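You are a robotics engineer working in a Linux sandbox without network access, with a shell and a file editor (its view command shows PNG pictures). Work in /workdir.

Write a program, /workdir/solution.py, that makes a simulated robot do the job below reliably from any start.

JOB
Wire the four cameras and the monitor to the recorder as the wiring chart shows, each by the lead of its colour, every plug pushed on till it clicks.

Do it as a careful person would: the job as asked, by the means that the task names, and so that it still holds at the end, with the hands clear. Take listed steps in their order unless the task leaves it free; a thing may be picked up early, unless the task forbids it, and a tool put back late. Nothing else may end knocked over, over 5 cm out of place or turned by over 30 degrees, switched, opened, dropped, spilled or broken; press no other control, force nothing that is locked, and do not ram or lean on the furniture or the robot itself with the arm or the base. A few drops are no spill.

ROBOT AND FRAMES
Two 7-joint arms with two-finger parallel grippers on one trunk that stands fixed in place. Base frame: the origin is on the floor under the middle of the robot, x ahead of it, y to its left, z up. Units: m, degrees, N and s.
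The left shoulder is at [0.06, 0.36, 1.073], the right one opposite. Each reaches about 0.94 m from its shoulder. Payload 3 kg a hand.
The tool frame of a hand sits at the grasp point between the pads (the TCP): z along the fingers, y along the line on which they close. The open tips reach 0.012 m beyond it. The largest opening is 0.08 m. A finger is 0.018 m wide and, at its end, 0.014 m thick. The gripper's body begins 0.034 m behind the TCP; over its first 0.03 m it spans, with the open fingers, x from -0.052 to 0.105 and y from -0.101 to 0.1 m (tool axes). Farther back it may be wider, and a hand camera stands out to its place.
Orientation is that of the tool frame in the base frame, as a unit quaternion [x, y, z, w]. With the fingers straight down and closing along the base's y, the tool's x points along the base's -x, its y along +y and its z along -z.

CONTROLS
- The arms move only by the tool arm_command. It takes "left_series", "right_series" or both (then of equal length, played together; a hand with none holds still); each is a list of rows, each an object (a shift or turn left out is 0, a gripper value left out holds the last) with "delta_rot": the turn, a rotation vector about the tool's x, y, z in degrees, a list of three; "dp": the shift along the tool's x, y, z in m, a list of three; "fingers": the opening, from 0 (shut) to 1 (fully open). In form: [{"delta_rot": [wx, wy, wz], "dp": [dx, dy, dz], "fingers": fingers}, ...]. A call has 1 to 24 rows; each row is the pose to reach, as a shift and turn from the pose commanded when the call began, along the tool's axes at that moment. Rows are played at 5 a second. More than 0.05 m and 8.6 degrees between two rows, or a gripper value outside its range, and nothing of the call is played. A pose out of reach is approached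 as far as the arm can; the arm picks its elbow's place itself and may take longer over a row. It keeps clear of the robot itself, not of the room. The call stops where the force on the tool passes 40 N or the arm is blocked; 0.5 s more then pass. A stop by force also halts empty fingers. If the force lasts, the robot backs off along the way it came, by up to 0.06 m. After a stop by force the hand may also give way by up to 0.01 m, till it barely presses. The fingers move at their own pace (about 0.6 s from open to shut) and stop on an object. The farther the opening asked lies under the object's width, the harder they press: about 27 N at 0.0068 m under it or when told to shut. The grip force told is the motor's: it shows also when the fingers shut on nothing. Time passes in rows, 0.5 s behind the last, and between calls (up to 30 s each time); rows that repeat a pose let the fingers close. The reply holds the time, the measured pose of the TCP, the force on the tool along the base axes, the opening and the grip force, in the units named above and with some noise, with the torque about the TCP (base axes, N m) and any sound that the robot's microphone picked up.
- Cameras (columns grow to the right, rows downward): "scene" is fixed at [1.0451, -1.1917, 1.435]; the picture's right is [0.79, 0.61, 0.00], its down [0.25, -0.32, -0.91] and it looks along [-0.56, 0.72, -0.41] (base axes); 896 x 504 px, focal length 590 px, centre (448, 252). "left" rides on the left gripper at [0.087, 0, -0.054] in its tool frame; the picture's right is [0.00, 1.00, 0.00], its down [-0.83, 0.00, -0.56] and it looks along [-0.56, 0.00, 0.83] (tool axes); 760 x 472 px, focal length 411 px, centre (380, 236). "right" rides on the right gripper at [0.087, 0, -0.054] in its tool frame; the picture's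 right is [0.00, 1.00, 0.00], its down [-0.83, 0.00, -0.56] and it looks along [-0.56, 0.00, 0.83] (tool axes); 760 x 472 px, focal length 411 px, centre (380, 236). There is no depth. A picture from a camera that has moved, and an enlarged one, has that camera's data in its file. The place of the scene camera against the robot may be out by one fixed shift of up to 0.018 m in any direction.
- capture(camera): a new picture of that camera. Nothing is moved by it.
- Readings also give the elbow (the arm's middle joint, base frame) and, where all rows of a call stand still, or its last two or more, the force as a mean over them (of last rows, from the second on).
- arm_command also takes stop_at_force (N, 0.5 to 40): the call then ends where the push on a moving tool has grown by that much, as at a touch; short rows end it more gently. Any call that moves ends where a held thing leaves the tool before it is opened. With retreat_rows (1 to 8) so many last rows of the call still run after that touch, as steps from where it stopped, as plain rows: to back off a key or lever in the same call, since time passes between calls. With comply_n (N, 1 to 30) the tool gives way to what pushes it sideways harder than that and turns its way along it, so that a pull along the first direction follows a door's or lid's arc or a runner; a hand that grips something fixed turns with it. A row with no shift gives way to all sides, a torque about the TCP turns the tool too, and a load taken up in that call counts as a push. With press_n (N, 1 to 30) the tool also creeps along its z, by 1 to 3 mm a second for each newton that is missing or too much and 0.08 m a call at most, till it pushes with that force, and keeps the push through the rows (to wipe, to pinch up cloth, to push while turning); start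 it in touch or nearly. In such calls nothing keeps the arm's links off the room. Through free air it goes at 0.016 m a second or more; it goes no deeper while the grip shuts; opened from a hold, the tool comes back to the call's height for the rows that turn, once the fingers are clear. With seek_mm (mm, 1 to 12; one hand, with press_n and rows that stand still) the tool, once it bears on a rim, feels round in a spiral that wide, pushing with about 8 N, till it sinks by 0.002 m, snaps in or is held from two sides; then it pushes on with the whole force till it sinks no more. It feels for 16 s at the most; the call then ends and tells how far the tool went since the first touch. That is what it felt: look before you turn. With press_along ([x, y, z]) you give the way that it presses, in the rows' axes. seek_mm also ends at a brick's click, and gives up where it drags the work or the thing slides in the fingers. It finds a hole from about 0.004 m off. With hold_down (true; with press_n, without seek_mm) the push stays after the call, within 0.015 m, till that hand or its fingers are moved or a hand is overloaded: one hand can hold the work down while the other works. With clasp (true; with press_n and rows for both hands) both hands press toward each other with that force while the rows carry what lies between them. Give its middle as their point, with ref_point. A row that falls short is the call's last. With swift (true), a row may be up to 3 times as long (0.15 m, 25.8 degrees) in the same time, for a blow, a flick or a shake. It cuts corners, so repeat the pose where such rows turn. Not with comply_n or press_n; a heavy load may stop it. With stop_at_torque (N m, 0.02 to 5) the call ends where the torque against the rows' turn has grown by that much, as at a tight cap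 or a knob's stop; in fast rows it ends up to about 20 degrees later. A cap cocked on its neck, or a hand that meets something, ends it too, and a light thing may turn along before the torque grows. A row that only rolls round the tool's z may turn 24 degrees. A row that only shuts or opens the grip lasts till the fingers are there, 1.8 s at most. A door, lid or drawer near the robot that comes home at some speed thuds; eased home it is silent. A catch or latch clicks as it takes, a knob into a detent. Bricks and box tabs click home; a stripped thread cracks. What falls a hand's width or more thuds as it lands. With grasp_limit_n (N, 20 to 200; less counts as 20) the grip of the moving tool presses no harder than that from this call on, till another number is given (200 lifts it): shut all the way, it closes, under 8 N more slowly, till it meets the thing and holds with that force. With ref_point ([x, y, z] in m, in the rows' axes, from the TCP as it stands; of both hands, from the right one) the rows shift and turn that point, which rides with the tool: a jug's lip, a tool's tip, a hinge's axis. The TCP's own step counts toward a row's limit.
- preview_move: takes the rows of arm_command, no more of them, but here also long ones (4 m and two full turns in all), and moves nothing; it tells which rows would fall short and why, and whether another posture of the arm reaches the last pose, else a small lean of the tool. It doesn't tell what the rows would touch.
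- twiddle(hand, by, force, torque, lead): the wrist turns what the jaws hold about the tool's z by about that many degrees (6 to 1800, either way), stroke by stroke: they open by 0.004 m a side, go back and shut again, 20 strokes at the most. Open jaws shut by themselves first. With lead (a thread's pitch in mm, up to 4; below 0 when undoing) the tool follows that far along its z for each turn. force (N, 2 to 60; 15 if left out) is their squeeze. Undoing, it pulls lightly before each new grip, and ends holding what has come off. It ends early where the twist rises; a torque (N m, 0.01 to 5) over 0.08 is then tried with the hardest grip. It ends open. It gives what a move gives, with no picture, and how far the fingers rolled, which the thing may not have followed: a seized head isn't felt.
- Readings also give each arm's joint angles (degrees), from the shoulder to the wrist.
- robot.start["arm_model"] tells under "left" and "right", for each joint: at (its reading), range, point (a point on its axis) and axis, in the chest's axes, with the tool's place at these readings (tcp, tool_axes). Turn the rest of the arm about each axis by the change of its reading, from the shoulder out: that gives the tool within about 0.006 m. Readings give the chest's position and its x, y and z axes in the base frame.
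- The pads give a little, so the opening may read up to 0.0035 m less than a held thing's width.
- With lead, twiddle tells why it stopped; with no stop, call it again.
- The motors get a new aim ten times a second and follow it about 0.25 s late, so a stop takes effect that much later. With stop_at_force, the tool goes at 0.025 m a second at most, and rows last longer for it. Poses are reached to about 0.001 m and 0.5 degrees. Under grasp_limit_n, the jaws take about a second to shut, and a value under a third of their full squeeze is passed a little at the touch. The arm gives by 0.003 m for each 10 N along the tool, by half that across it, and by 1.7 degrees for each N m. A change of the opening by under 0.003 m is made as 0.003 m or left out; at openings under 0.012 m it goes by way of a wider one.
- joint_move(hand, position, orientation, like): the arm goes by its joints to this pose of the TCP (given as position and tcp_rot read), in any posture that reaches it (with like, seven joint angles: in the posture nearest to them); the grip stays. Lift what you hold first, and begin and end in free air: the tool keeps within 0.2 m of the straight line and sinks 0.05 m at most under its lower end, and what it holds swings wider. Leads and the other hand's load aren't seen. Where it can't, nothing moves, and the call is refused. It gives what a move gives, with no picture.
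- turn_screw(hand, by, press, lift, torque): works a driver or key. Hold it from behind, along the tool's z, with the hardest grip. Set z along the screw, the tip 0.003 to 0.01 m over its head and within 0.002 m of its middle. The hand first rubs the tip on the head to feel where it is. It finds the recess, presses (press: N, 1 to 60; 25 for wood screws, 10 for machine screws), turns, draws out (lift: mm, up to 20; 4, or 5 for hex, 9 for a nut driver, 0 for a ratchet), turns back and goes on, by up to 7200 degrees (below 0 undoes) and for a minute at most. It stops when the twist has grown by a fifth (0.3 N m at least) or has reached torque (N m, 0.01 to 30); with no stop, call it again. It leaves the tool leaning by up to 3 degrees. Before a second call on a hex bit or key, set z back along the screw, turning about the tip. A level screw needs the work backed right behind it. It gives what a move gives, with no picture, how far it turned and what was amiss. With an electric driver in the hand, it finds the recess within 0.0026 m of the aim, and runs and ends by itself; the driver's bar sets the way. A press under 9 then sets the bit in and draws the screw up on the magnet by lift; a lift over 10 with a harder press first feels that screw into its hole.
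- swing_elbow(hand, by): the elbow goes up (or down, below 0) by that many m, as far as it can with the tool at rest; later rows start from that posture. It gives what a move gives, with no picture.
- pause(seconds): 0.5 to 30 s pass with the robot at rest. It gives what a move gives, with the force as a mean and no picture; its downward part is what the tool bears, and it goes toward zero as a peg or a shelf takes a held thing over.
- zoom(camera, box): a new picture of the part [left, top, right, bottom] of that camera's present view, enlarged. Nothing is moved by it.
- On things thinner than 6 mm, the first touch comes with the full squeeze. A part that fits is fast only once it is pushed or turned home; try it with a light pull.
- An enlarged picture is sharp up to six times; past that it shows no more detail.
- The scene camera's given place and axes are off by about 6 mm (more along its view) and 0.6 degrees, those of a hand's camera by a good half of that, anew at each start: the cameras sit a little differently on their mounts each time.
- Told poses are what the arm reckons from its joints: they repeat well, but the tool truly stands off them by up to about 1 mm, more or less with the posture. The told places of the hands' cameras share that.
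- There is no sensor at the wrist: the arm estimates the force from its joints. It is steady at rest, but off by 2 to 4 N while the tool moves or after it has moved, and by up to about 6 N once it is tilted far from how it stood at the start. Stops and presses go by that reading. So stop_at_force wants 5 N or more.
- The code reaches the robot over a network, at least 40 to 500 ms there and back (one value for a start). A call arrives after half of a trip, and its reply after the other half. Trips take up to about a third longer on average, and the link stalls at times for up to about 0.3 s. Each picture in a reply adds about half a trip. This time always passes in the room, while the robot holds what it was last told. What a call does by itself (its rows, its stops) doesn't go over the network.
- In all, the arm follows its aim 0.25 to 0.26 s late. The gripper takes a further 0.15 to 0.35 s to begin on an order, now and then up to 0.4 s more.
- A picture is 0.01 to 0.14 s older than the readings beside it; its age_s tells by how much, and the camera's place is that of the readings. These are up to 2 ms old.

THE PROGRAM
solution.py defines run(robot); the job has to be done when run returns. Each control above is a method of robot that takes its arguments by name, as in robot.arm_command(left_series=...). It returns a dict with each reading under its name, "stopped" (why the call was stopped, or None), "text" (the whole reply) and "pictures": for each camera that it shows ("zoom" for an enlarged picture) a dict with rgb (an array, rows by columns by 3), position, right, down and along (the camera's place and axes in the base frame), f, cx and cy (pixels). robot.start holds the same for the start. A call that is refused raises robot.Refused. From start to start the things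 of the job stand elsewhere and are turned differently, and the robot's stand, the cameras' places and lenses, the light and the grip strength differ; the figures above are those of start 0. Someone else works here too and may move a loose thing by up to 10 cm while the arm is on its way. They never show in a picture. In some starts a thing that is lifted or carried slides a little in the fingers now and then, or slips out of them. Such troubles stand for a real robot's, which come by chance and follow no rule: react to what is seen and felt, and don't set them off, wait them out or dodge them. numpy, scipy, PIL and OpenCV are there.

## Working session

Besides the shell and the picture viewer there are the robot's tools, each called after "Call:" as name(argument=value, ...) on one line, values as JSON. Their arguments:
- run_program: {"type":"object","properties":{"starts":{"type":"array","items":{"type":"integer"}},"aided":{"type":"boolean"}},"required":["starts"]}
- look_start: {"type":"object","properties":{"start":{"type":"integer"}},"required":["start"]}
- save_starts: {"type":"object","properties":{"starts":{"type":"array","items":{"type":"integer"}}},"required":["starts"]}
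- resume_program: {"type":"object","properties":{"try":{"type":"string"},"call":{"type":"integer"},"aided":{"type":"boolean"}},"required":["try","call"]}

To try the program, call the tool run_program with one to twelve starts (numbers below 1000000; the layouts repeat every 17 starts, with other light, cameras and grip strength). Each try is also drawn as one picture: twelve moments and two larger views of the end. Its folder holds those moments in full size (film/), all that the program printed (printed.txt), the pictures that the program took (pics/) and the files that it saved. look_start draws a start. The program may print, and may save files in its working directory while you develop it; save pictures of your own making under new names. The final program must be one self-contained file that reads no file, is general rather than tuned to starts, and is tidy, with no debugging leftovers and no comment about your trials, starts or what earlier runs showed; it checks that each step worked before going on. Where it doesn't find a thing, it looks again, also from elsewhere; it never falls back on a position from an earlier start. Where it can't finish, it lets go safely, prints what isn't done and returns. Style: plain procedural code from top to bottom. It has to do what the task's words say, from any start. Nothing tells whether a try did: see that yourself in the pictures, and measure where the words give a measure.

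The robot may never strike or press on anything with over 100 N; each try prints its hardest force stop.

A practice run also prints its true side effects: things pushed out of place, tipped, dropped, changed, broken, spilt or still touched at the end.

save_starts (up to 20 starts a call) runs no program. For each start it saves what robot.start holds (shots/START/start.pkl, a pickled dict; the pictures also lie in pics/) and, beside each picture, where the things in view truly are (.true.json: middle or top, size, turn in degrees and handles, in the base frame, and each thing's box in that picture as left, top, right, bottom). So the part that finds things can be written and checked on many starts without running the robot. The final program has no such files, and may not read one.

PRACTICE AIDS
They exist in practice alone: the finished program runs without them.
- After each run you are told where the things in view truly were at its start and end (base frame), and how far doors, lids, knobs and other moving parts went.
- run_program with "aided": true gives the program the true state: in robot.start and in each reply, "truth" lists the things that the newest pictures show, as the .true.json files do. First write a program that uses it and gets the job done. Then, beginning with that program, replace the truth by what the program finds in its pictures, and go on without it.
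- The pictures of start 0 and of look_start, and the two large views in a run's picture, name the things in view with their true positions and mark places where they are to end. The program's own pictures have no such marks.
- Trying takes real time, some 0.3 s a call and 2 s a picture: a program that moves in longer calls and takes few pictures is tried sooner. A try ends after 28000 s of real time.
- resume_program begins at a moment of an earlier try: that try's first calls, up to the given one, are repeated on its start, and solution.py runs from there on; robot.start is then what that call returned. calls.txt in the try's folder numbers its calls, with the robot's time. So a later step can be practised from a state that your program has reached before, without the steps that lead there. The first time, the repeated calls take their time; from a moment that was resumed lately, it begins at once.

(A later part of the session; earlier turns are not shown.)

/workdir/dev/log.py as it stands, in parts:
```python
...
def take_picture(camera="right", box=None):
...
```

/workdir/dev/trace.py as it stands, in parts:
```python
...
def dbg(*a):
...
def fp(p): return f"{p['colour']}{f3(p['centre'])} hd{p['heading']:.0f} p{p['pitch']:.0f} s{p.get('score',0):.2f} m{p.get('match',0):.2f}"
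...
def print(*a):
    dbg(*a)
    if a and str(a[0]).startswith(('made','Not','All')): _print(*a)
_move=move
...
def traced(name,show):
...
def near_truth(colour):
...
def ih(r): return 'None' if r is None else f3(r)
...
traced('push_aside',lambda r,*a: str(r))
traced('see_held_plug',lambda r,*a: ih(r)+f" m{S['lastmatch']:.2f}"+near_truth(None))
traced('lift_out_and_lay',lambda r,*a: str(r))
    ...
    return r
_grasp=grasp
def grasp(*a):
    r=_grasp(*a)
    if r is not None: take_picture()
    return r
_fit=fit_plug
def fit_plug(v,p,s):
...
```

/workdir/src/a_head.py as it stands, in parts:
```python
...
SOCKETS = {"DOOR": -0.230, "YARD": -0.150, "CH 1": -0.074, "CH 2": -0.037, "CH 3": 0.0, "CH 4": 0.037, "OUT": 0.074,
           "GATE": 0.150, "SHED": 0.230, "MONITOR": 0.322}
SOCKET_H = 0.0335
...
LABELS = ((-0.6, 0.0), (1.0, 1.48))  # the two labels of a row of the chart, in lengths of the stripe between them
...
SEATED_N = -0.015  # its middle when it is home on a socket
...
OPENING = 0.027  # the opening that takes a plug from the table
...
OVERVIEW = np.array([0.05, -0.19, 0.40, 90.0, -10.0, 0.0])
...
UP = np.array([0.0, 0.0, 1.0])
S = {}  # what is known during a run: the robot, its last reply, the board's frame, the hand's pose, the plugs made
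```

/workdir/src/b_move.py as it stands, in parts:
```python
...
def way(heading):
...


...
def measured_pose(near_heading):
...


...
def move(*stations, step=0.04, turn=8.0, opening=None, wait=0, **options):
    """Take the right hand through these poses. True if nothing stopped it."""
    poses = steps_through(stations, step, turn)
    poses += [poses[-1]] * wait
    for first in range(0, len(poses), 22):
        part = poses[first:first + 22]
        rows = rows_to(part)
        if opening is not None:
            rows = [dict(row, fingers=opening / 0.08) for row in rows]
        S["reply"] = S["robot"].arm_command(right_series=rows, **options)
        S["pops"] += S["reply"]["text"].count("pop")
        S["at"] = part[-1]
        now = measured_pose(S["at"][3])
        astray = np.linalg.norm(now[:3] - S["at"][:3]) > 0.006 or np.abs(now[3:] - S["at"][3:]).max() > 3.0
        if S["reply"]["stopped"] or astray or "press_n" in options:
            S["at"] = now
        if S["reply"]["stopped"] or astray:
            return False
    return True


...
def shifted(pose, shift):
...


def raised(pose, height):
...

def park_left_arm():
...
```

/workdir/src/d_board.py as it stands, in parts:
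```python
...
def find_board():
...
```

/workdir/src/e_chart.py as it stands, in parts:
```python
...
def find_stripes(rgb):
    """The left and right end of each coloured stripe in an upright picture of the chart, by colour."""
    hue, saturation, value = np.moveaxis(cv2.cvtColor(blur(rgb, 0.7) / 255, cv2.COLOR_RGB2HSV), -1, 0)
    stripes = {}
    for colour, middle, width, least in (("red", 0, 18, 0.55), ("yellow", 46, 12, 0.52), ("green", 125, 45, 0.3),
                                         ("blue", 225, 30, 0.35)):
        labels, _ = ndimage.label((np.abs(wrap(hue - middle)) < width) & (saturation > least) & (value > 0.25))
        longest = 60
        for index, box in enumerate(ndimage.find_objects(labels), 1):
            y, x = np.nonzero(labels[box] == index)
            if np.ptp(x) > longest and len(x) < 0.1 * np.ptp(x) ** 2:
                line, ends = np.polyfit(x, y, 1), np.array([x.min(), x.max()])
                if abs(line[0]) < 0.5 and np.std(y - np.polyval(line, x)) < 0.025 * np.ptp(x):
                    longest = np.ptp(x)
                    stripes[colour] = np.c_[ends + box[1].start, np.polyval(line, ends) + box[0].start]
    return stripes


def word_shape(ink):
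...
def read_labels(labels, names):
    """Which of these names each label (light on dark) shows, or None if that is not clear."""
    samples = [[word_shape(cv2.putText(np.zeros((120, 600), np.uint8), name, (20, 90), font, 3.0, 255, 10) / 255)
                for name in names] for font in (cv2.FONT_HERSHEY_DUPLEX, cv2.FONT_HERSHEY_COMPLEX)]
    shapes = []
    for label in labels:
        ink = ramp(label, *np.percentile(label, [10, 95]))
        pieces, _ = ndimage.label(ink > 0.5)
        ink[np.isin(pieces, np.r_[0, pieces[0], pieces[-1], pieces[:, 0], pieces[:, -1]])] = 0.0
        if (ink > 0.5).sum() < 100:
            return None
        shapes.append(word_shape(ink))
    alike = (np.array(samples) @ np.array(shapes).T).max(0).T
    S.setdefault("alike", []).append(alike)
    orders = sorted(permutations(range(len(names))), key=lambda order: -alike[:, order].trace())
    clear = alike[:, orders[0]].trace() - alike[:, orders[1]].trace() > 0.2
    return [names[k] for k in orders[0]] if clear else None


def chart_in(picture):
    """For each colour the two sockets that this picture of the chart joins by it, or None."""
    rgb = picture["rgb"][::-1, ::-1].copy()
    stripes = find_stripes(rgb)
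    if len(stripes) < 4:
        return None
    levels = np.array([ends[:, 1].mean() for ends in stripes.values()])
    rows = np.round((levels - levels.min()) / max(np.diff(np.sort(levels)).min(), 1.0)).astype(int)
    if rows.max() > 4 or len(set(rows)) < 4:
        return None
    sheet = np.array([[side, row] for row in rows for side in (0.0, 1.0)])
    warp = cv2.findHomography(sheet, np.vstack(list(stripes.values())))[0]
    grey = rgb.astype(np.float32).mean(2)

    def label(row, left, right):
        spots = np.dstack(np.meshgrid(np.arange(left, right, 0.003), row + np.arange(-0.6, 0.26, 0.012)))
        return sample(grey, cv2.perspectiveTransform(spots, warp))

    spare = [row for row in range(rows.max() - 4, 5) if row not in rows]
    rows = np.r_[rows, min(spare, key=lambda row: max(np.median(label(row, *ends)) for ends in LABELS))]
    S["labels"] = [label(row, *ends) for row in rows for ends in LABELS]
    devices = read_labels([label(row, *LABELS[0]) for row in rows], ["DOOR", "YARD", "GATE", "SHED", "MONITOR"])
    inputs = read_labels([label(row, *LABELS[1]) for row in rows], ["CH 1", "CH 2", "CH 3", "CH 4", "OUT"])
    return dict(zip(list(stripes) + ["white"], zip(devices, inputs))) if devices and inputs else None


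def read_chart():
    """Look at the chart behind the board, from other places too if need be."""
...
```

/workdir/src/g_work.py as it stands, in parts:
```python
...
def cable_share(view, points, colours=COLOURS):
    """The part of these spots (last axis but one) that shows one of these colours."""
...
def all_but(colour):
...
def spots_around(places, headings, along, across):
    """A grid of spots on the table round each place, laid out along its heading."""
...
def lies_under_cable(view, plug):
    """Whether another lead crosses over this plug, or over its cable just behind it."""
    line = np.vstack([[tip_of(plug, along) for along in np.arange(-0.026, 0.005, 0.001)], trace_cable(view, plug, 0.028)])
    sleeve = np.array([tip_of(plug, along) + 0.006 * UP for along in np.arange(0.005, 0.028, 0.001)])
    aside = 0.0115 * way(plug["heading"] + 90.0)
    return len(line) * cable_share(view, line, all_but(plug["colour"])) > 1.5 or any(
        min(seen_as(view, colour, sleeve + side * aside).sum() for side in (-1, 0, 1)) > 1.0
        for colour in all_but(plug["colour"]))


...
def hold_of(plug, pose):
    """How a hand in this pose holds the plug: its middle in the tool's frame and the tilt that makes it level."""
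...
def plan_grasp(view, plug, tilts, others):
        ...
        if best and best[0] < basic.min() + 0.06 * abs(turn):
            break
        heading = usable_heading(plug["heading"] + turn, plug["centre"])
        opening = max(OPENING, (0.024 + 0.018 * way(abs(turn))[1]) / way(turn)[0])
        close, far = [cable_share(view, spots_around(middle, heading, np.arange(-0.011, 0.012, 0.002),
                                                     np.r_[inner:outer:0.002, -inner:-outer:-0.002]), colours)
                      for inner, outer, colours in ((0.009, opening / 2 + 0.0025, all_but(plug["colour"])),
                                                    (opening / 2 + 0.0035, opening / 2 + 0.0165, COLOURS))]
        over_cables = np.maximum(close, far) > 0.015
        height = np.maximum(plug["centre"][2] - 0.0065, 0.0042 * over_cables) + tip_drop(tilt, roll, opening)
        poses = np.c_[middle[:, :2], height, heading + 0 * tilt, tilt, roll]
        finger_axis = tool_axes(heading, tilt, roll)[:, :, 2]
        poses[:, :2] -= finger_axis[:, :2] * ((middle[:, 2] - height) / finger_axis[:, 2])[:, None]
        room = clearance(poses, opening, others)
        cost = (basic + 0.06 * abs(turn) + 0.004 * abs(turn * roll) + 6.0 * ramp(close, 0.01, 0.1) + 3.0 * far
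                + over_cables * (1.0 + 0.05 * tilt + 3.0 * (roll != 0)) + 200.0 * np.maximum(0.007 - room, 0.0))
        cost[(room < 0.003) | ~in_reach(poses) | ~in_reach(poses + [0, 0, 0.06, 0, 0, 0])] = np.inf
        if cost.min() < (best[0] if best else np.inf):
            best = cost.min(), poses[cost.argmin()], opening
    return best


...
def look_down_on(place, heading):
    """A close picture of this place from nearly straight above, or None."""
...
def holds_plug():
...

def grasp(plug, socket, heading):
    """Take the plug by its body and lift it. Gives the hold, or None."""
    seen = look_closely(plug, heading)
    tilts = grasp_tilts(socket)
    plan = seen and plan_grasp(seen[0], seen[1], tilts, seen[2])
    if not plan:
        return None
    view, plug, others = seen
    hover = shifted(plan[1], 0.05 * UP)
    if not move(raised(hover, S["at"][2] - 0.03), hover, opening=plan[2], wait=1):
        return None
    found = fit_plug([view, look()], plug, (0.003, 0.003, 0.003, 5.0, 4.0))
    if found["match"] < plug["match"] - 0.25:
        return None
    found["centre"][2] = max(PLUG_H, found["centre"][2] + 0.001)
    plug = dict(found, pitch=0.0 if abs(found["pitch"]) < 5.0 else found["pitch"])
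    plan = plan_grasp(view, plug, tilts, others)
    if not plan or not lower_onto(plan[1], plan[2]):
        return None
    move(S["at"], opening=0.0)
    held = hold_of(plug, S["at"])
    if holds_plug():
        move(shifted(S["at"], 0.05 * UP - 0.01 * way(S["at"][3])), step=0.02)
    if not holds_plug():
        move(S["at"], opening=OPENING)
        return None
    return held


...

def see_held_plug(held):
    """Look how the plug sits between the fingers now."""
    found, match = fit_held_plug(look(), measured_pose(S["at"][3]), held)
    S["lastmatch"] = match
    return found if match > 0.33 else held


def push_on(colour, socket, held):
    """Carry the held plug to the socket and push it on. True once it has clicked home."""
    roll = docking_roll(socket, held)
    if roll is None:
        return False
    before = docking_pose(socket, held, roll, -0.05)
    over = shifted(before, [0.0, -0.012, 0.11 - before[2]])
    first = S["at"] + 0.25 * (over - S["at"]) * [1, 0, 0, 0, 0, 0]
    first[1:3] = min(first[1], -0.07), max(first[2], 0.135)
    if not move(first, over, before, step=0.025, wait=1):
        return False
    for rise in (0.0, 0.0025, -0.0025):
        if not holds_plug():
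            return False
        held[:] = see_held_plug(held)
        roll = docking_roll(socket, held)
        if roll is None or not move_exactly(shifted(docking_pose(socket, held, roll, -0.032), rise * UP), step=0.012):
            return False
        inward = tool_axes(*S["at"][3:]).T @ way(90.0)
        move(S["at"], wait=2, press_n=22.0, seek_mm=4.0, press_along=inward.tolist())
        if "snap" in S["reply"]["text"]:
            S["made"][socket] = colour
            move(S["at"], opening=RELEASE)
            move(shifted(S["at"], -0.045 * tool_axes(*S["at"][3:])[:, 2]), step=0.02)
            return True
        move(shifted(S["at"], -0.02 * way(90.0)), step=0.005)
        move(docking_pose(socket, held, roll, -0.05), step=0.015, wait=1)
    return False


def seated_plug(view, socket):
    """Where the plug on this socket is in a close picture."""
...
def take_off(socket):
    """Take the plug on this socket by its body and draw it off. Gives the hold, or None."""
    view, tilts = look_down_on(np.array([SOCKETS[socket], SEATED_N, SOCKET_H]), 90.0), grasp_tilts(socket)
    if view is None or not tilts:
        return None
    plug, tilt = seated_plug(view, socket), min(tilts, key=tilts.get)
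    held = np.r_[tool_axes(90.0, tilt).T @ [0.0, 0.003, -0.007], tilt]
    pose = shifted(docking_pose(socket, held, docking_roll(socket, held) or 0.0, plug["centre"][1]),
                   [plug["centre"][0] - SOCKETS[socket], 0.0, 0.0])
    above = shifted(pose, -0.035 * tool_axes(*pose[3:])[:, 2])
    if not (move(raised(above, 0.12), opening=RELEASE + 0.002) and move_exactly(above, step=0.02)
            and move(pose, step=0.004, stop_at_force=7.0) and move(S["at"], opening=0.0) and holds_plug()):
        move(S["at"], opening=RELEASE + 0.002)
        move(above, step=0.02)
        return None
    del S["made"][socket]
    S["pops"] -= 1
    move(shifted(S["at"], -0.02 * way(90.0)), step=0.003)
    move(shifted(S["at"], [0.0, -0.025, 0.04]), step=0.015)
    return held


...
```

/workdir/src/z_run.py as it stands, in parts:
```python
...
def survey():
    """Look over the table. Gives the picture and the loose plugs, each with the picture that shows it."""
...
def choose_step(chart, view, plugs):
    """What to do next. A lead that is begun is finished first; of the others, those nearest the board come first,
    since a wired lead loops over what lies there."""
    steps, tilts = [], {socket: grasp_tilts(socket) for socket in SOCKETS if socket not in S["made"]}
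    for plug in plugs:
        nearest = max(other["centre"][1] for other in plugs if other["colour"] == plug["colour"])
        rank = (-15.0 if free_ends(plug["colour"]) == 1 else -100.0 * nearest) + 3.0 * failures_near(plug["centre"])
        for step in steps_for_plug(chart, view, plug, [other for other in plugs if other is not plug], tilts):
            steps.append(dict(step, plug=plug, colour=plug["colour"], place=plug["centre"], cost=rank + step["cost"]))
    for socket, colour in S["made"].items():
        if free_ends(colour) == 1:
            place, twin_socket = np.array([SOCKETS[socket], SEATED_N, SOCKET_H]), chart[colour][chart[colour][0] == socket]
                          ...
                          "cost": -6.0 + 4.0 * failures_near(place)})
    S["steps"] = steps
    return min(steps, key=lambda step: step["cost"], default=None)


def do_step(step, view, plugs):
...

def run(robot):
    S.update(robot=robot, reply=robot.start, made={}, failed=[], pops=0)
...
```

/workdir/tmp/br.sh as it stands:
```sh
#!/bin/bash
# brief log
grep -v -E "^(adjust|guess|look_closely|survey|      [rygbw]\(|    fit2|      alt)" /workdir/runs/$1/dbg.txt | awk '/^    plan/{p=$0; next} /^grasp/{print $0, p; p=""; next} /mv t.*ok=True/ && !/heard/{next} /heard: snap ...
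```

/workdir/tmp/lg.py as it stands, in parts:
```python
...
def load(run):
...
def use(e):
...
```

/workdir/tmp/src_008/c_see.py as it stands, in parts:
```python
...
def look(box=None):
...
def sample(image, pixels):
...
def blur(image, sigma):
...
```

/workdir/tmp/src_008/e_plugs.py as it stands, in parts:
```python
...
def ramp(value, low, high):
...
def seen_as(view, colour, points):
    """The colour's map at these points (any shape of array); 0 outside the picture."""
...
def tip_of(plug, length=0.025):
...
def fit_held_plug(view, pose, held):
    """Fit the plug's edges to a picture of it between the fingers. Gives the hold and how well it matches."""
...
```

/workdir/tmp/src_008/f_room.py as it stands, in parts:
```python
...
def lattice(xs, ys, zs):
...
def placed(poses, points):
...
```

```bash
cd /workdir && python - <<'E'
import re
def sub(p,a,b,n=1):
    s=open(p).read(); assert s.count(a)>=1,(p,a); open(p,'w').write(s.replace(a,b))
g='src/g_work.py'
sub(g,'''    sleeve = np.array([tip_of(plug, along) + 0.006 * UP for along in np.arange(0.005, 0.028, 0.001)])
    aside = 0.0115 * way(plug["heading"] + 90.0)
    return len(line) * cable_share(view, line, all_but(plug["colour"])) > 1.5 or any(
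        min(seen_as(view, colour, sleeve + side * aside).sum() for side in (-1, 0, 1)) > 1.0
        for colour in all_but(plug["colour"]))
''','''    ahead = np.array([tip_of(plug, along) + 0.006 * UP for along in np.arange(-0.015, 0.048, 0.001)])
    aside = 0.0115 * way(plug["heading"] + 90.0)
    return len(line) * cable_share(view, line, all_but(plug["colour"])) > 1.5 or any(
        min(seen_as(view, colour, spots).sum() for spots in (ahead[20:-20], ahead + aside, ahead - aside)) > 1.0
        for colour in all_but(plug["colour"]))
''')
sub(g,'''        over_cables = np.maximum(close, far) > 0.015
''','''        ahead = cable_share(view, spots_around(middle, heading, np.arange(0.012, 0.027, 0.002),
                                               np.arange(-0.008, 0.009, 0.002)), set(all_but(plug["colour"])) - {"white"})
        over_cables = np.maximum(close, far) > 0.015
''')
sub(g,'''6.0 * ramp(close, 0.01, 0.1) + 3.0 * far
''','''6.0 * ramp(close, 0.01, 0.1) + 3.0 * far
                + 4.0 * ramp(ahead, 0.05, 0.2) * (turn != 0)
''')
sub(g,'''    held = hold_of(plug, S["at"])
    if holds_plug():
        move(shifted(S["at"], 0.05 * UP - 0.01 * way(S["at"][3])), step=0.02)
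    if not holds_plug():
        move(S["at"], opening=OPENING)
        return None
    return held
''','''    held, low = hold_of(plug, S["at"]), S["at"]
    if holds_plug():
        under_sockets = (low[:3] + 0.03 * way(low[3]))[1] + 0.006
        if under_sockets > 0.0:
            move(shifted(low, [0.0, -under_sockets, 0.002]), step=0.01)
        move(shifted(S["at"], 0.05 * UP - 0.01 * way(low[3])), step=0.02)
    if holds_plug() and not caught_a_cable(plug["colour"]):
        return held
    if holds_plug():
        move(shifted(low, 0.012 * UP), step=0.02)
        move(low, step=0.004, stop_at_force=7.0)
    move(S["at"], opening=plan[2])
    return None
''')
sub(g,'''def grasp(plug, socket, heading):''','''def caught_a_cable(colour):
    """Whether another lead's cable has come up between the fingers."""
    fingertips = lattice([0.009], np.arange(-0.017, 0.0175, 0.001), np.arange(-0.004, 0.0085, 0.001))
    return cable_share(look(), placed(S["at"][None], fingertips)[0], all_but(colour)) > 0.06


def grasp(plug, socket, heading):''')
sub(g,'''def see_held_plug(held):
    """Look how the plug sits between the fingers now."""
    found, match = fit_held_plug(look(), measured_pose(S["at"][3]), held)
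    S["lastmatch"] = match
    return found if match > 0.33 else held


''','')
sub(g,'''        held[:] = see_held_plug(held)
''','''        found, match = fit_held_plug(look(), measured_pose(S["at"][3]), held)
        if match > 0.33:
            held[:] = found
        elif rise:
            return False
''')
sub(g,'''    S["pops"] -= 1
''','')
sub('src/b_move.py','''        S["pops"] += S["reply"]["text"].count("pop")
''','')
z='src/z_run.py'
sub(z,'''            S["pops"] -= 1
''','')
sub(z,'''    S["steps"] = steps
''','')
s=open(z).read()
s=s[:s.index("def run(robot)")]+'''def plugs_not_home():
    """Look closely along the row of sockets. Gives those whose plug stands out too far."""
    names = []
    for group in (("DOOR", "YARD", "CH 1"), ("CH 2", "CH 3", "CH 4", "OUT"), ("GATE", "SHED", "MONITOR")):
        view = look_down_on(np.array([np.mean([SOCKETS[name] for name in group]), SEATED_N, SOCKET_H]), 90.0)
        names += [name for name in group
                  if view and name in S["made"] and seated_plug(view, name)["centre"][1] < SEATED_N - 0.003]
    return names


def wire(chart):
    """Work until every plug is seen to be home or nothing more helps. Gives the sockets that are not done."""
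    for _ in range(30):
        view, plugs = survey()
        step = choose_step(chart, view, plugs)
        if step is None:
            loose = plugs_not_home()
            if not loose:
                break
            step = {"do": "unplug", "socket": loose[0], "colour": S["made"][loose[0]], "laying": None,
                    "place": np.array([SOCKETS[loose[0]], SEATED_N, SOCKET_H])}
        do_step(step, view, plugs)
    else:
        survey()
        loose = plugs_not_home()
    return [name for name in SOCKETS if name not in S["made"] or name in loose]


def run(robot):
    S.update(robot=robot, reply=robot.start, made={}, failed=[])
    park_left_arm()
    if not find_board():
        print("Not done: the recorder and its sockets were not found; nothing is wired.")
        return
    chart = read_chart()
    if chart is None:
        print("Not done: the wiring chart could not be read; nothing is wired.")
        return
    print("Chart:", "; ".join(f"{device} to {socket} by {colour}" for colour, (device, socket) in chart.items()))
    left = wire(chart)
    move(raised(S["at"], 0.12), OVERVIEW)
    print("Not done: no plug is home on " + ", ".join(left) + "." if left else "All ten plugs are home.")
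'''
open(z,'w').write(s)
c='src/e_chart.py'
sub(c,'''    S.setdefault("alike", []).append(alike)
''','')
sub(c,'''    S["labels"] = [label(row, *ends) for row in rows for ends in LABELS]
''','')
s=open(c).read()
a=s.index("        longest = 60"); b=s.index("    return stripes")
s=s[:a]+'''        for index, box in enumerate(ndimage.find_objects(labels), 1):
            y, x = np.nonzero(labels[box] == index)
            if np.ptp(x) > 60 and len(x) < 0.1 * np.ptp(x) ** 2:
                x, y = x + box[1].start, y + box[0].start
                left, right = [np.array([end, np.polyval(np.polyfit(x, y, 1), end)]) for end in (x.min(), x.max())]
                beyond, below = [sample(value, left + np.array(shares)[None, :, None] * (right - left) + [0, down])
                                 for shares, down in (([-0.02, 1.02], 0.0), ([0.05, 0.5, 0.95], 0.075 * np.ptp(x)))]
                if beyond.max() < 0.65 * below.min():
                    stripes[colour] = np.array([left, right])
'''+s[b:]
s=s.replace('"""The left and right end of each coloured stripe in an upright picture of the chart, by colour."""','"""The ends of the coloured stripes that run between two dark labels in an upright picture, by colour."""')
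open(c,'w').write(s)
t='dev/trace.py'
sub(t,"traced('see_held_plug',lambda r,*a: ih(r)+f\" m{S['lastmatch']:.2f}\"+near_truth(None))","traced('fit_held_plug',lambda r,*a: ih(r[0])+f\" m{r[1]:.2f}\"+near_truth(None))\ntraced('caught_a_cable',lambda r,*a: 'CAUGHT' if r else '')\ntraced('seated_plug',lambda r,*a: a[1]+' '+fp(r))\ntraced('read_chart',lambda r,*a: str(r))")
sub(t,'''_grasp=grasp
def grasp(*a):
    r=_grasp(*a)
    if r is not None: take_picture()
    return r
''','''def min(*a,**k):
    if 'default' in k: S['steps']=a[0]
    return builtins.min(*a,**k)
''')
sub(t,"('made','Not','All')","('Not','All')")
E
cat > tmp/tc.py <<'E'
exec(open('/workdir/tmp/lg.py').read())
for r in sys.argv[1:]:
    L=load(r)
    for k,e in enumerate(L):
        if e['tag'].startswith(('run/run','read_chart')):
          for deg in (0,1):
            p=dict(e['pic'])
            if deg: p['rgb']=np.clip(blur(p['rgb'],1.0)*[1.1,1,0.85]*0.75+np.random.randn(*p['rgb'].shape)*5,0,255).astype(np.uint8)
            c=chart_in(p); print(r,k,c and ' '.join(f'{a[0]}:{b[0]}-{b[1]}' for a,b in c.items()))
E
cat >> tmp/lg.py <<'E'
import builtins
def min(*a,**k):
    if 'default' in k: S['steps']=a[0]
    return builtins.min(*a,**k)
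E
python tmp/tc.py 012_start24 012_start28; ./mk.sh dev/log.py dev/trace.py; python tmp/t20.py 012_start28:52:53 012_start24:35:45:55 | cut -c1-250
```

```text
012_start24 9 r:GATE-CH 1 y:DOOR-CH 2 g:SHED-CH 3 b:YARD-CH 4 w:MONITOR-OUT
012_start24 9 r:GATE-CH 1 y:DOOR-CH 2 g:SHED-CH 3 b:YARD-CH 4 w:MONITOR-OUT
012_start24 10 None
012_start24 10 None
012_start28 9 r:GATE-CH 1 y:DOOR-CH 2 g:SHED-CH 3 b:YARD-CH 4 w:MONITOR-OUT
012_start28 9 r:GATE-CH 1 y:DOOR-CH 2 g:SHED-CH 3 b:YARD-CH 4 w:MONITOR-OUT
012_start28 10 r:GATE-CH 1 y:DOOR-CH 2 g:SHED-CH 3 b:YARD-CH 4 w:MONITOR-OUT
012_start28 10 r:GATE-CH 1 y:DOOR-CH 2 g:SHED-CH 3 b:YARD-CH 4 w:MONITOR-OUT
012_start28 52 covered [] 0.3
    unplug w(0.32,-0.015)>MONITOR[ 0.   -0.17]:-6.0 | take r(-0.17,-0.252)>CH 1:25.2 | take r(0.25,-0.257)>GATE:25.2 | take r(0.25,-0.257)>CH 1[ 0.27 -0.17]:27.5 | take r(-0.17,-0.252)>GATE[-0.11 -0.11]:27.5
012_start24 35 covered [] 1.5
    take g(-0.11,-0.138)>CH 3:-10.4 | push g(-0.11,-0.138)>None:-7.4 | unplug g(0.23,-0.015)>SHED[-0.09 -0.11]:-6.0 | take y(0.35,-0.164)>DOOR[ 0.11 -0.11]:17.1 | take w(-0.20,-0.171)>MONITOR[-0.02 -0.11]:19.7
012_start24 45 covered [] 0.7
    take y(0.10,-0.074)>CH 2:-12.5 | unplug y(-0.23,-0.015)>DOOR[ 0.11 -0.11]:-6.0 | take w(-0.21,-0.171)>MONITOR[ 0.04 -0.17]:20.2 | push w(0.22,-0.198)>None:22.0 | take w(0.22,-0.198)>MONITOR[ 0.04 -0.17]:22.3
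012_start24 55 covered [] 0.3
    take w(-0.01,-0.143)>OUT:-11.4 | unplug w(0.32,-0.015)>MONITOR[-0.02 -0.14]:-6.0 | take r(-0.10,-0.223)>CH 1:22.3 | take r(0.32,-0.227)>CH 1[ 0.27 -0.17]:24.2 | take r(0.32,-0.227)>GATE[-0.17 -0.11]:24.4
```

```bash
cd /workdir && python - <<'E'
exec(open('/workdir/tmp/lg.py').read())
L=load('012_start28')
for k in (53,54):
    v=use(L[k])
    print(k,[(r['colour'],r['centre'].round(3),lies_under_cable(v,r)) for _,r,_ in L[k]['fits'] if r['colour']=='white'])
E
sed -i 's/see_held/fit_held/' tmp/br.sh
```

```text
53 [('white', array([-0.006, -0.158,  0.008]), True)]
54 [('white', array([-0.006, -0.159,  0.008]), True)]
```

Call:
run_program(starts=[34,35,36,26], aided=true)

```text
start 34: the program ran to its end; ended at 662 s after 333 calls; force stops 1, the hardest at 40 N; side effects: none; picture: runs/013_start34/film.png
truly, at the start (base frame, m): yellow patch lead middle [0.734, -0.061, 0.744]; yellow patch plug middle [0.614, 0.11, 0.748], turned -125.0 degrees; yellow patch plug middle [0.876, -0.214, 0.748], turned 31.0 degrees; blue patch lead middle [0.688, 0.026, 0.743]; blue patch plug middle [0.532, 0.156, 0.748], turned 17.0 degrees; blue patch plug middle [0.827, -0.118, 0.748], turned 5.0 degrees; red patch lead middle [0.608, -0.204, 0.743]; red patch plug middle [0.46, -0.055, 0.748], turned 35.0 degrees; red patch plug middle [0.755, -0.354, 0.748], turned 35.0 degrees; green patch lead middle [0.6, -0.062, 0.743]; green patch plug middle [0.451, 0.086, 0.748], turned 38.0 degrees; green patch plug middle [0.749, -0.21, 0.748], turned 38.0 degrees; white patch lead middle [0.604, -0.137, 0.743]; white patch plug middle [0.459, 0.015, 0.748], turned 36.0 degrees; white patch plug middle [0.749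, -0.289, 0.748], turned 36.0 degrees; red cap middle [0.882, -0.397, 0.747], turned 135.0 degrees
truly, at the end (base frame, m): yellow patch lead middle [0.507, 0.078, 0.755]; yellow patch plug middle [0.647, 0.084, 0.773], turned 134.0 degrees; yellow patch plug middle [0.511, 0.221, 0.774], turned 118.0 degrees; blue patch lead middle [0.56, 0.026, 0.754]; blue patch plug middle [0.567, 0.164, 0.774], turned -68.0 degrees; blue patch plug middle [0.7, 0.032, 0.774], turned -45.0 degrees; red patch lead middle [0.623, -0.032, 0.761]; red patch plug middle [0.621, 0.11, 0.774], turned -177.0 degrees; red patch plug middle [0.779, -0.048, 0.773], turned 139.0 degrees; green patch lead middle [0.684, -0.092, 0.757]; green patch plug middle [0.673, 0.058, 0.773], turned -45.0 degrees; green patch plug middle [0.836, -0.105, 0.775], turned -41.0 degrees; white patch lead middle [0.747, -0.15, 0.755]; white patch plug middle [0.726, 0.006, 0.774], turned -61.0 degrees; white patch plug middle [0.901, -0.17, 0.772], turned -101.0 degrees
All ten plugs are home.

start 35: the program ran to its end; ended at 611 s after 285 calls; force stops 0; side effects: none; picture: runs/013_start35/film.png
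truly, at the start (base frame, m): yellow patch lead middle [0.562, -0.008, 0.743]; yellow patch plug middle [0.423, 0.149, 0.748], turned 29.0 degrees; yellow patch plug middle [0.701, -0.165, 0.748], turned 30.0 degrees; blue patch lead middle [0.746, -0.029, 0.743]; blue patch plug middle [0.601, 0.123, 0.748], turned 29.0 degrees; blue patch plug middle [0.891, -0.182, 0.748], turned 30.0 degrees; red patch lead middle [0.599, -0.166, 0.743]; red patch plug middle [0.452, -0.017, 0.748], turned 34.0 degrees; red patch plug middle [0.746, -0.316, 0.748], turned 35.0 degrees; green patch lead middle [0.633, -0.053, 0.743]; green patch plug middle [0.496, 0.106, 0.748], turned 32.0 degrees; green patch plug middle [0.77, -0.212, 0.748], turned 32.0 degrees; white patch lead middle [0.575, -0.091, 0.743]; white patch plug middle [0.437, 0.068, 0.748], turned 32.0 degrees; white patch plug middle [0.713, -0.249, 0.748], turned 33.0 degrees; wiring chart middle [0.854, 0.254, 0.873], turned -43.0 degrees
truly, at the end (base frame, m): yellow patch lead middle [0.508, 0.078, 0.755]; yellow patch plug middle [0.511, 0.221, 0.773], turned 59.0 degrees; yellow patch plug middle [0.647, 0.084, 0.775], turned -41.0 degrees; blue patch lead middle [0.555, 0.033, 0.754]; blue patch plug middle [0.699, 0.032, 0.774], turned 124.0 degrees; blue patch plug middle [0.567, 0.164, 0.774], turned -45.0 degrees; red patch lead middle [0.63, -0.039, 0.764]; red patch plug middle [0.621, 0.11, 0.775], turned -160.0 degrees; red patch plug middle [0.779, -0.049, 0.776], turned -31.0 degrees; green patch lead middle [0.686, -0.093, 0.755]; green patch plug middle [0.673, 0.058, 0.774], turned -47.0 degrees; green patch plug middle [0.836, -0.105, 0.774], turned 137.0 degrees; white patch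 lead middle [0.751, -0.151, 0.754]; white patch plug middle [0.726, 0.005, 0.774], turned -68.0 degrees; white patch plug middle [0.901, -0.17, 0.774], turned 140.0 degrees
All ten plugs are home.

start 36: the program ran to its end; ended at 700 s after 275 calls; force stops 0; side effects: none; picture: runs/013_start36/film.png
truly, at the start (base frame, m): yellow patch lead middle [0.689, -0.138, 0.745]; yellow patch plug middle [0.659, 0.066, 0.748], turned -90.0 degrees; yellow patch plug middle [0.781, -0.321, 0.748], turned 34.0 degrees; blue patch lead middle [0.736, -0.081, 0.743]; blue patch plug middle [0.614, 0.09, 0.748], turned 21.0 degrees; blue patch plug middle [0.851, -0.256, 0.748], turned 16.0 degrees; red patch lead middle [0.551, -0.164, 0.743]; red patch plug middle [0.402, -0.016, 0.748], turned 36.0 degrees; red patch plug middle [0.7, -0.312, 0.748], turned 36.0 degrees; green patch lead middle [0.643, 0.004, 0.743]; green patch plug middle [0.508, 0.165, 0.748], turned 37.0 degrees; green patch plug middle [0.789, -0.145, 0.748], turned 44.0 degrees; white patch lead middle [0.624, -0.089, 0.743]; white patch plug middle [0.465, 0.048, 0.748], turned 17.0 degrees; white patch plug middle [0.783, -0.226, 0.748], turned 17.0 degrees; wiring chart middle [0.868, 0.272, 0.873], turned -38.0 degrees
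truly, at the end (base frame, m): yellow patch lead middle [0.508, 0.078, 0.754]; yellow patch plug middle [0.647, 0.084, 0.774], turned 134.0 degrees; yellow patch plug middle [0.511, 0.221, 0.774], turned -99.0 degrees; blue patch lead middle [0.563, 0.02, 0.756]; blue patch plug middle [0.699, 0.032, 0.773], turned 133.0 degrees; blue patch plug middle [0.567, 0.164, 0.774], turned 132.0 degrees; red patch lead middle [0.63, -0.038, 0.76]; red patch plug middle [0.621, 0.11, 0.774], turned 154.0 degrees; red patch plug middle [0.779, -0.048, 0.773], turned 173.0 degrees; green patch lead middle [0.685, -0.091, 0.756]; green patch plug middle [0.673, 0.058, 0.774], turned -47.0 degrees; green patch plug middle [0.836, -0.105, 0.774], turned -33.0 degrees; white patch lead middle [0.75, -0.151, 0.754]; white patch plug middle [0.726, 0.005, 0.773], turned -40.0 degrees; white patch plug middle [0.901, -0.17, 0.774], turned 135.0 degrees
All ten plugs are home.

start 26: the program ran to its end; ended at 756 s after 367 calls; force stops 0; side effects: none; picture: runs/013_start26/film.png
truly, at the start (base frame, m): yellow patch lead middle [0.71, -0.1, 0.744]; yellow patch plug middle [0.597, 0.072, 0.748], turned 41.0 degrees; yellow patch plug middle [0.814, -0.279, 0.748], turned 25.0 degrees; blue patch lead middle [0.671, 0.022, 0.743]; blue patch plug middle [0.515, 0.163, 0.748], turned 7.0 degrees; blue patch plug middle [0.824, -0.121, 0.748], turned 18.0 degrees; red patch lead middle [0.633, -0.217, 0.743]; red patch plug middle [0.496, -0.058, 0.748], turned 31.0 degrees; red patch plug middle [0.769, -0.377, 0.748], turned 31.0 degrees; green patch lead middle [0.661, -0.058, 0.743]; green patch plug middle [0.501, 0.078, 0.748], turned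 27.0 degrees; green patch plug middle [0.821, -0.193, 0.748], turned 12.0 degrees; white patch lead middle [0.52, -0.039, 0.743]; white patch plug middle [0.376, 0.114, 0.748], turned 35.0 degrees; white patch plug middle [0.665, -0.191, 0.748], turned 36.0 degrees
truly, at the end (base frame, m): yellow patch lead middle [0.511, 0.075, 0.753]; yellow patch plug middle [0.647, 0.084, 0.773], turned 6.0 degrees; yellow patch plug middle [0.511, 0.221, 0.774], turned -72.0 degrees; blue patch lead middle [0.56, 0.026, 0.759]; blue patch plug middle [0.567, 0.164, 0.776], turned -115.0 degrees; blue patch plug middle [0.699, 0.032, 0.775], turned 34.0 degrees; red patch lead middle [0.631, -0.039, 0.758]; red patch plug middle [0.621, 0.11, 0.774], turned -128.0 degrees; red patch plug middle [0.779, -0.048, 0.775], turned 29.0 degrees; green patch lead middle [0.682, -0.087, 0.754]; green patch plug middle [0.673, 0.058, 0.774], turned -47.0 degrees; green patch plug middle [0.836, -0.105, 0.775], turned 27.0 degrees; white patch lead middle [0.75, -0.148, 0.754]; white patch plug middle [0.901, -0.17, 0.774], turned -50.0 degrees; white patch plug middle [0.726, 0.006, 0.773], turned -95.0 degrees
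All ten plugs are home.
```

```bash
cd /workdir && cat > tmp/sm.py <<'E'
import re,sys,glob,os
for pat in sys.argv[1:]:
  for d in sorted(glob.glob(f'/workdir/runs/{pat}*')):
    print('##',os.path.basename(d),'layout',int(d.split('start')[-1])%17); line=[]; plan=''; seat=[]
    for l in open(d+'/dbg.txt'):
        l=l.rstrip()
        m=re.match(r'choose_step t=(\d+).*pic(\d+): =+ (\w+) (\w+)\((.*?)\)>(.*?)( LAY)?:(\S+)',l)
        if m:
            u,n=map(float,m[5].split(',')); line.append(f"[{m[2]}]{m[3]} {m[4][0]}({u:.2f},{n:.2f}){'>'+m[6] if m[6]!='None' else ''}{'L' if m[7] else ''}"); continue
        if l.startswith('    plan'): plan=l; continue
        if l.startswith('grasp'):
            m=re.search(r'plan (\S+) .*turn (\S+)',plan)
            if l.endswith('None'): line.append('!GRASP-FAIL'+(f'(c{m[1]} t{m[2]})' if m else '(noplan)'))
            elif m and float(m[1])>4: line.append(f'(c{m[1]} t{m[2]})')
            plan=''
        elif 'CAUGHT' in l: line.append('!CAUGHT')
        elif re.match(r'(push_on|lift_out_and_lay|push_aside).*False$',l): line.append('!'+l.split()[0]+'-FAIL')
        elif re.match(r'take_off.*None$',l): line.append('!take_off-FAIL')
        elif l.startswith('    mv'):
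            t=re.search(r't=(\d+)',l)[1]; h=re.search(r'heard: ([^|]*)',l)
            if h and h[1].strip()!='snap': line.append(f'!heard {h[1].strip()}@{t}')
            if 'ok=False' in l and not (h and 'snap' in h[1]):
                g,me=[list(map(float,x.split())) for x in re.search(r'goal\[(.*?)\] meas\[(.*?)\]',l).groups()]
                why='seek' if 'first touch' in l else 'touch' if 'as was asked' in l else re.sub(r'.*stopped in row \d+ \(right hand\): ','',l)[:40] if 'stopped' in l else 'astray'
                line.append(f"!mv@{t}:{why}(d{1000*sum((a-b)**2 for a,b in zip(g[:3],me[:3]))**.5:.0f})")
        elif l.startswith('fit_held_plug'):
            m=float(re.search(r' m(-?\d\.\d+)',l)[1])
            if m<0.36: line.append(f'!m{m}')
        elif l.startswith('seated_plug'):
            m=re.search(r'\d: (.*) \w+\[(\S+) (\S+) .*hd(\d+) .* m(\S+)',l); seat.append((m[1],float(m[3]),int(m[4])-90,float(m[5])))
        elif l.startswith(('Traceback','  File','Not','All','Chart')) or 'Error' in l:
            if not l.startswith('Chart'): line.append(l[:150])
    print('  ',' '.join(line))
    s=seat[-10:]
    if s: print(f"   seated n {min(x[1] for x in s):.4f}..{max(x[1] for x in s):.4f} skew {max(abs(x[2]) for x in s)} minmatch {min(x[3] for x in s)}")
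E
python tmp/sm.py 013; grep -h "read_chart" runs/013*/dbg.txt | cut -c1-60
```

```text
## 013_start26 layout 9
   [10]take y(0.34,-0.15)>DOORL [15]take y(0.10,-0.14)>CH 2 [20]take b(-0.19,-0.05)>YARDL !GRASP-FAIL(c5.5 t-42) [23]take g(-0.14,-0.12)>CH 3L [28]take g(0.29,-0.20)>SHED [33]take b(-0.19,-0.04)>YARDL !mv@281:astray(d6) !GRASP-FAIL(c5.6 t-42) [36]push b(0.20,-0.04) !mv@298:astray(d6) !push_aside-FAIL [38]take b(-0.19,-0.03)>YARDL !GRASP-FAIL(noplan) [40]push b(0.21,-0.04) [44]take w(-0.25,-0.18)>MONITORL [51]push w(0.02,-0.21) [55]take w(0.02,-0.18)>OUT [62]take r(-0.04,-0.18)>CH 1 [69]take r(0.23,-0.24)>GATE [76]push b(-0.19,-0.03) [78]push b(-0.21,-0.10) [80]take b(-0.19,-0.07)>YARDL !mv@677:seek(d17) !mv@679:astray(d9) [86]take b(0.16,-0.15)>CH 4 All ten plugs are home.
   seated n -0.0152..-0.0137 skew 2 minmatch 0.66
## 013_start34 layout 0
   [12]take y(0.34,-0.06)>DOORL !mv@61:the force on the tool passed its limit a(d6) !GRASP-FAIL(c4.2 t30) [15]push b(-0.17,-0.04) [17]take b(-0.16,-0.11)>YARDL [24]take b(0.16,-0.15)>CH 4 (c6.4 t-18) !mv@193:seek(d17) [30]take y(0.28,-0.07)>DOORL [37]take y(0.10,-0.12)>CH 2 [42]take g(0.25,-0.15)>SHEDL [49]take g(-0.12,-0.12)>CH 3 (c4.9 t9) [56]take w(0.30,-0.21)>MONITOR [61]take w(-0.00,-0.20)>OUT [66]take r(-0.07,-0.24)>CH 1 [71]take r(0.23,-0.25)>GATE !push_on-FAIL !mv@578:touch(d12) [76]push r(0.18,-0.17) [78]take r(0.23,-0.24)>GATE !GRASP-FAIL(c0.0 t0) [81]take r(0.20,-0.28)>GATE All ten plugs are home.
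   seated n -0.0148..-0.0140 skew 3 minmatch 0.64
## 013_start35 layout 1
   [10]push b(0.32,-0.03) [12]take b(0.32,-0.10)>YARDL !mv@92:astray(d46) !lift_out_and_lay-FAIL !mv@98:touch(d9) [16]take b(0.21,-0.10)>YARDL [21]take b(0.11,-0.11)>CH 4 (c7.4 t0) [26]take g(0.26,-0.14)>SHEDL [31]take g(-0.12,-0.12)>CH 3 (c7.9 t0) [36]take y(-0.24,-0.13)>DOORL [41]take y(0.12,-0.07)>CH 2 [46]take w(0.25,-0.20)>MONITORL [51]take w(0.01,-0.16)>OUT [56]take r(-0.10,-0.22)>CH 1 [61]take r(0.24,-0.23)>GATE All ten plugs are home.
   seated n -0.0151..-0.0136 skew 2 minmatch 0.64
## 013_start36 layout 2
   [10]take y(0.34,-0.21)>DOORL [15]take y(0.10,-0.10)>CH 2 [22]take b(0.35,-0.11)>YARDL [29]take b(0.15,-0.13)>CH 4 [36]take g(0.27,-0.07)>SHEDL [43]take g(-0.13,-0.13)>CH 3 (c4.1 t30) [50]take w(0.28,-0.14)>MONITORL [55]take w(0.00,-0.14)>OUT (c5.8 t0) [60]take r(-0.14,-0.26)>CH 1 [65]take r(0.23,-0.25)>GATE All ten plugs are home.
   seated n -0.0153..-0.0139 skew 2 minmatch 0.73
read_chart t=32 cpu=0.1 pic9: {'red': ('GATE', 'CH 1'), 'yel
read_chart t=32 cpu=0.1 pic9: {'red': ('GATE', 'CH 1'), 'yel
read_chart t=34 cpu=0.1 pic9: {'red': ('GATE', 'CH 1'), 'yel
read_chart t=42 cpu=0.2 pic9: {'red': ('GATE', 'CH 1'), 'yel
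```

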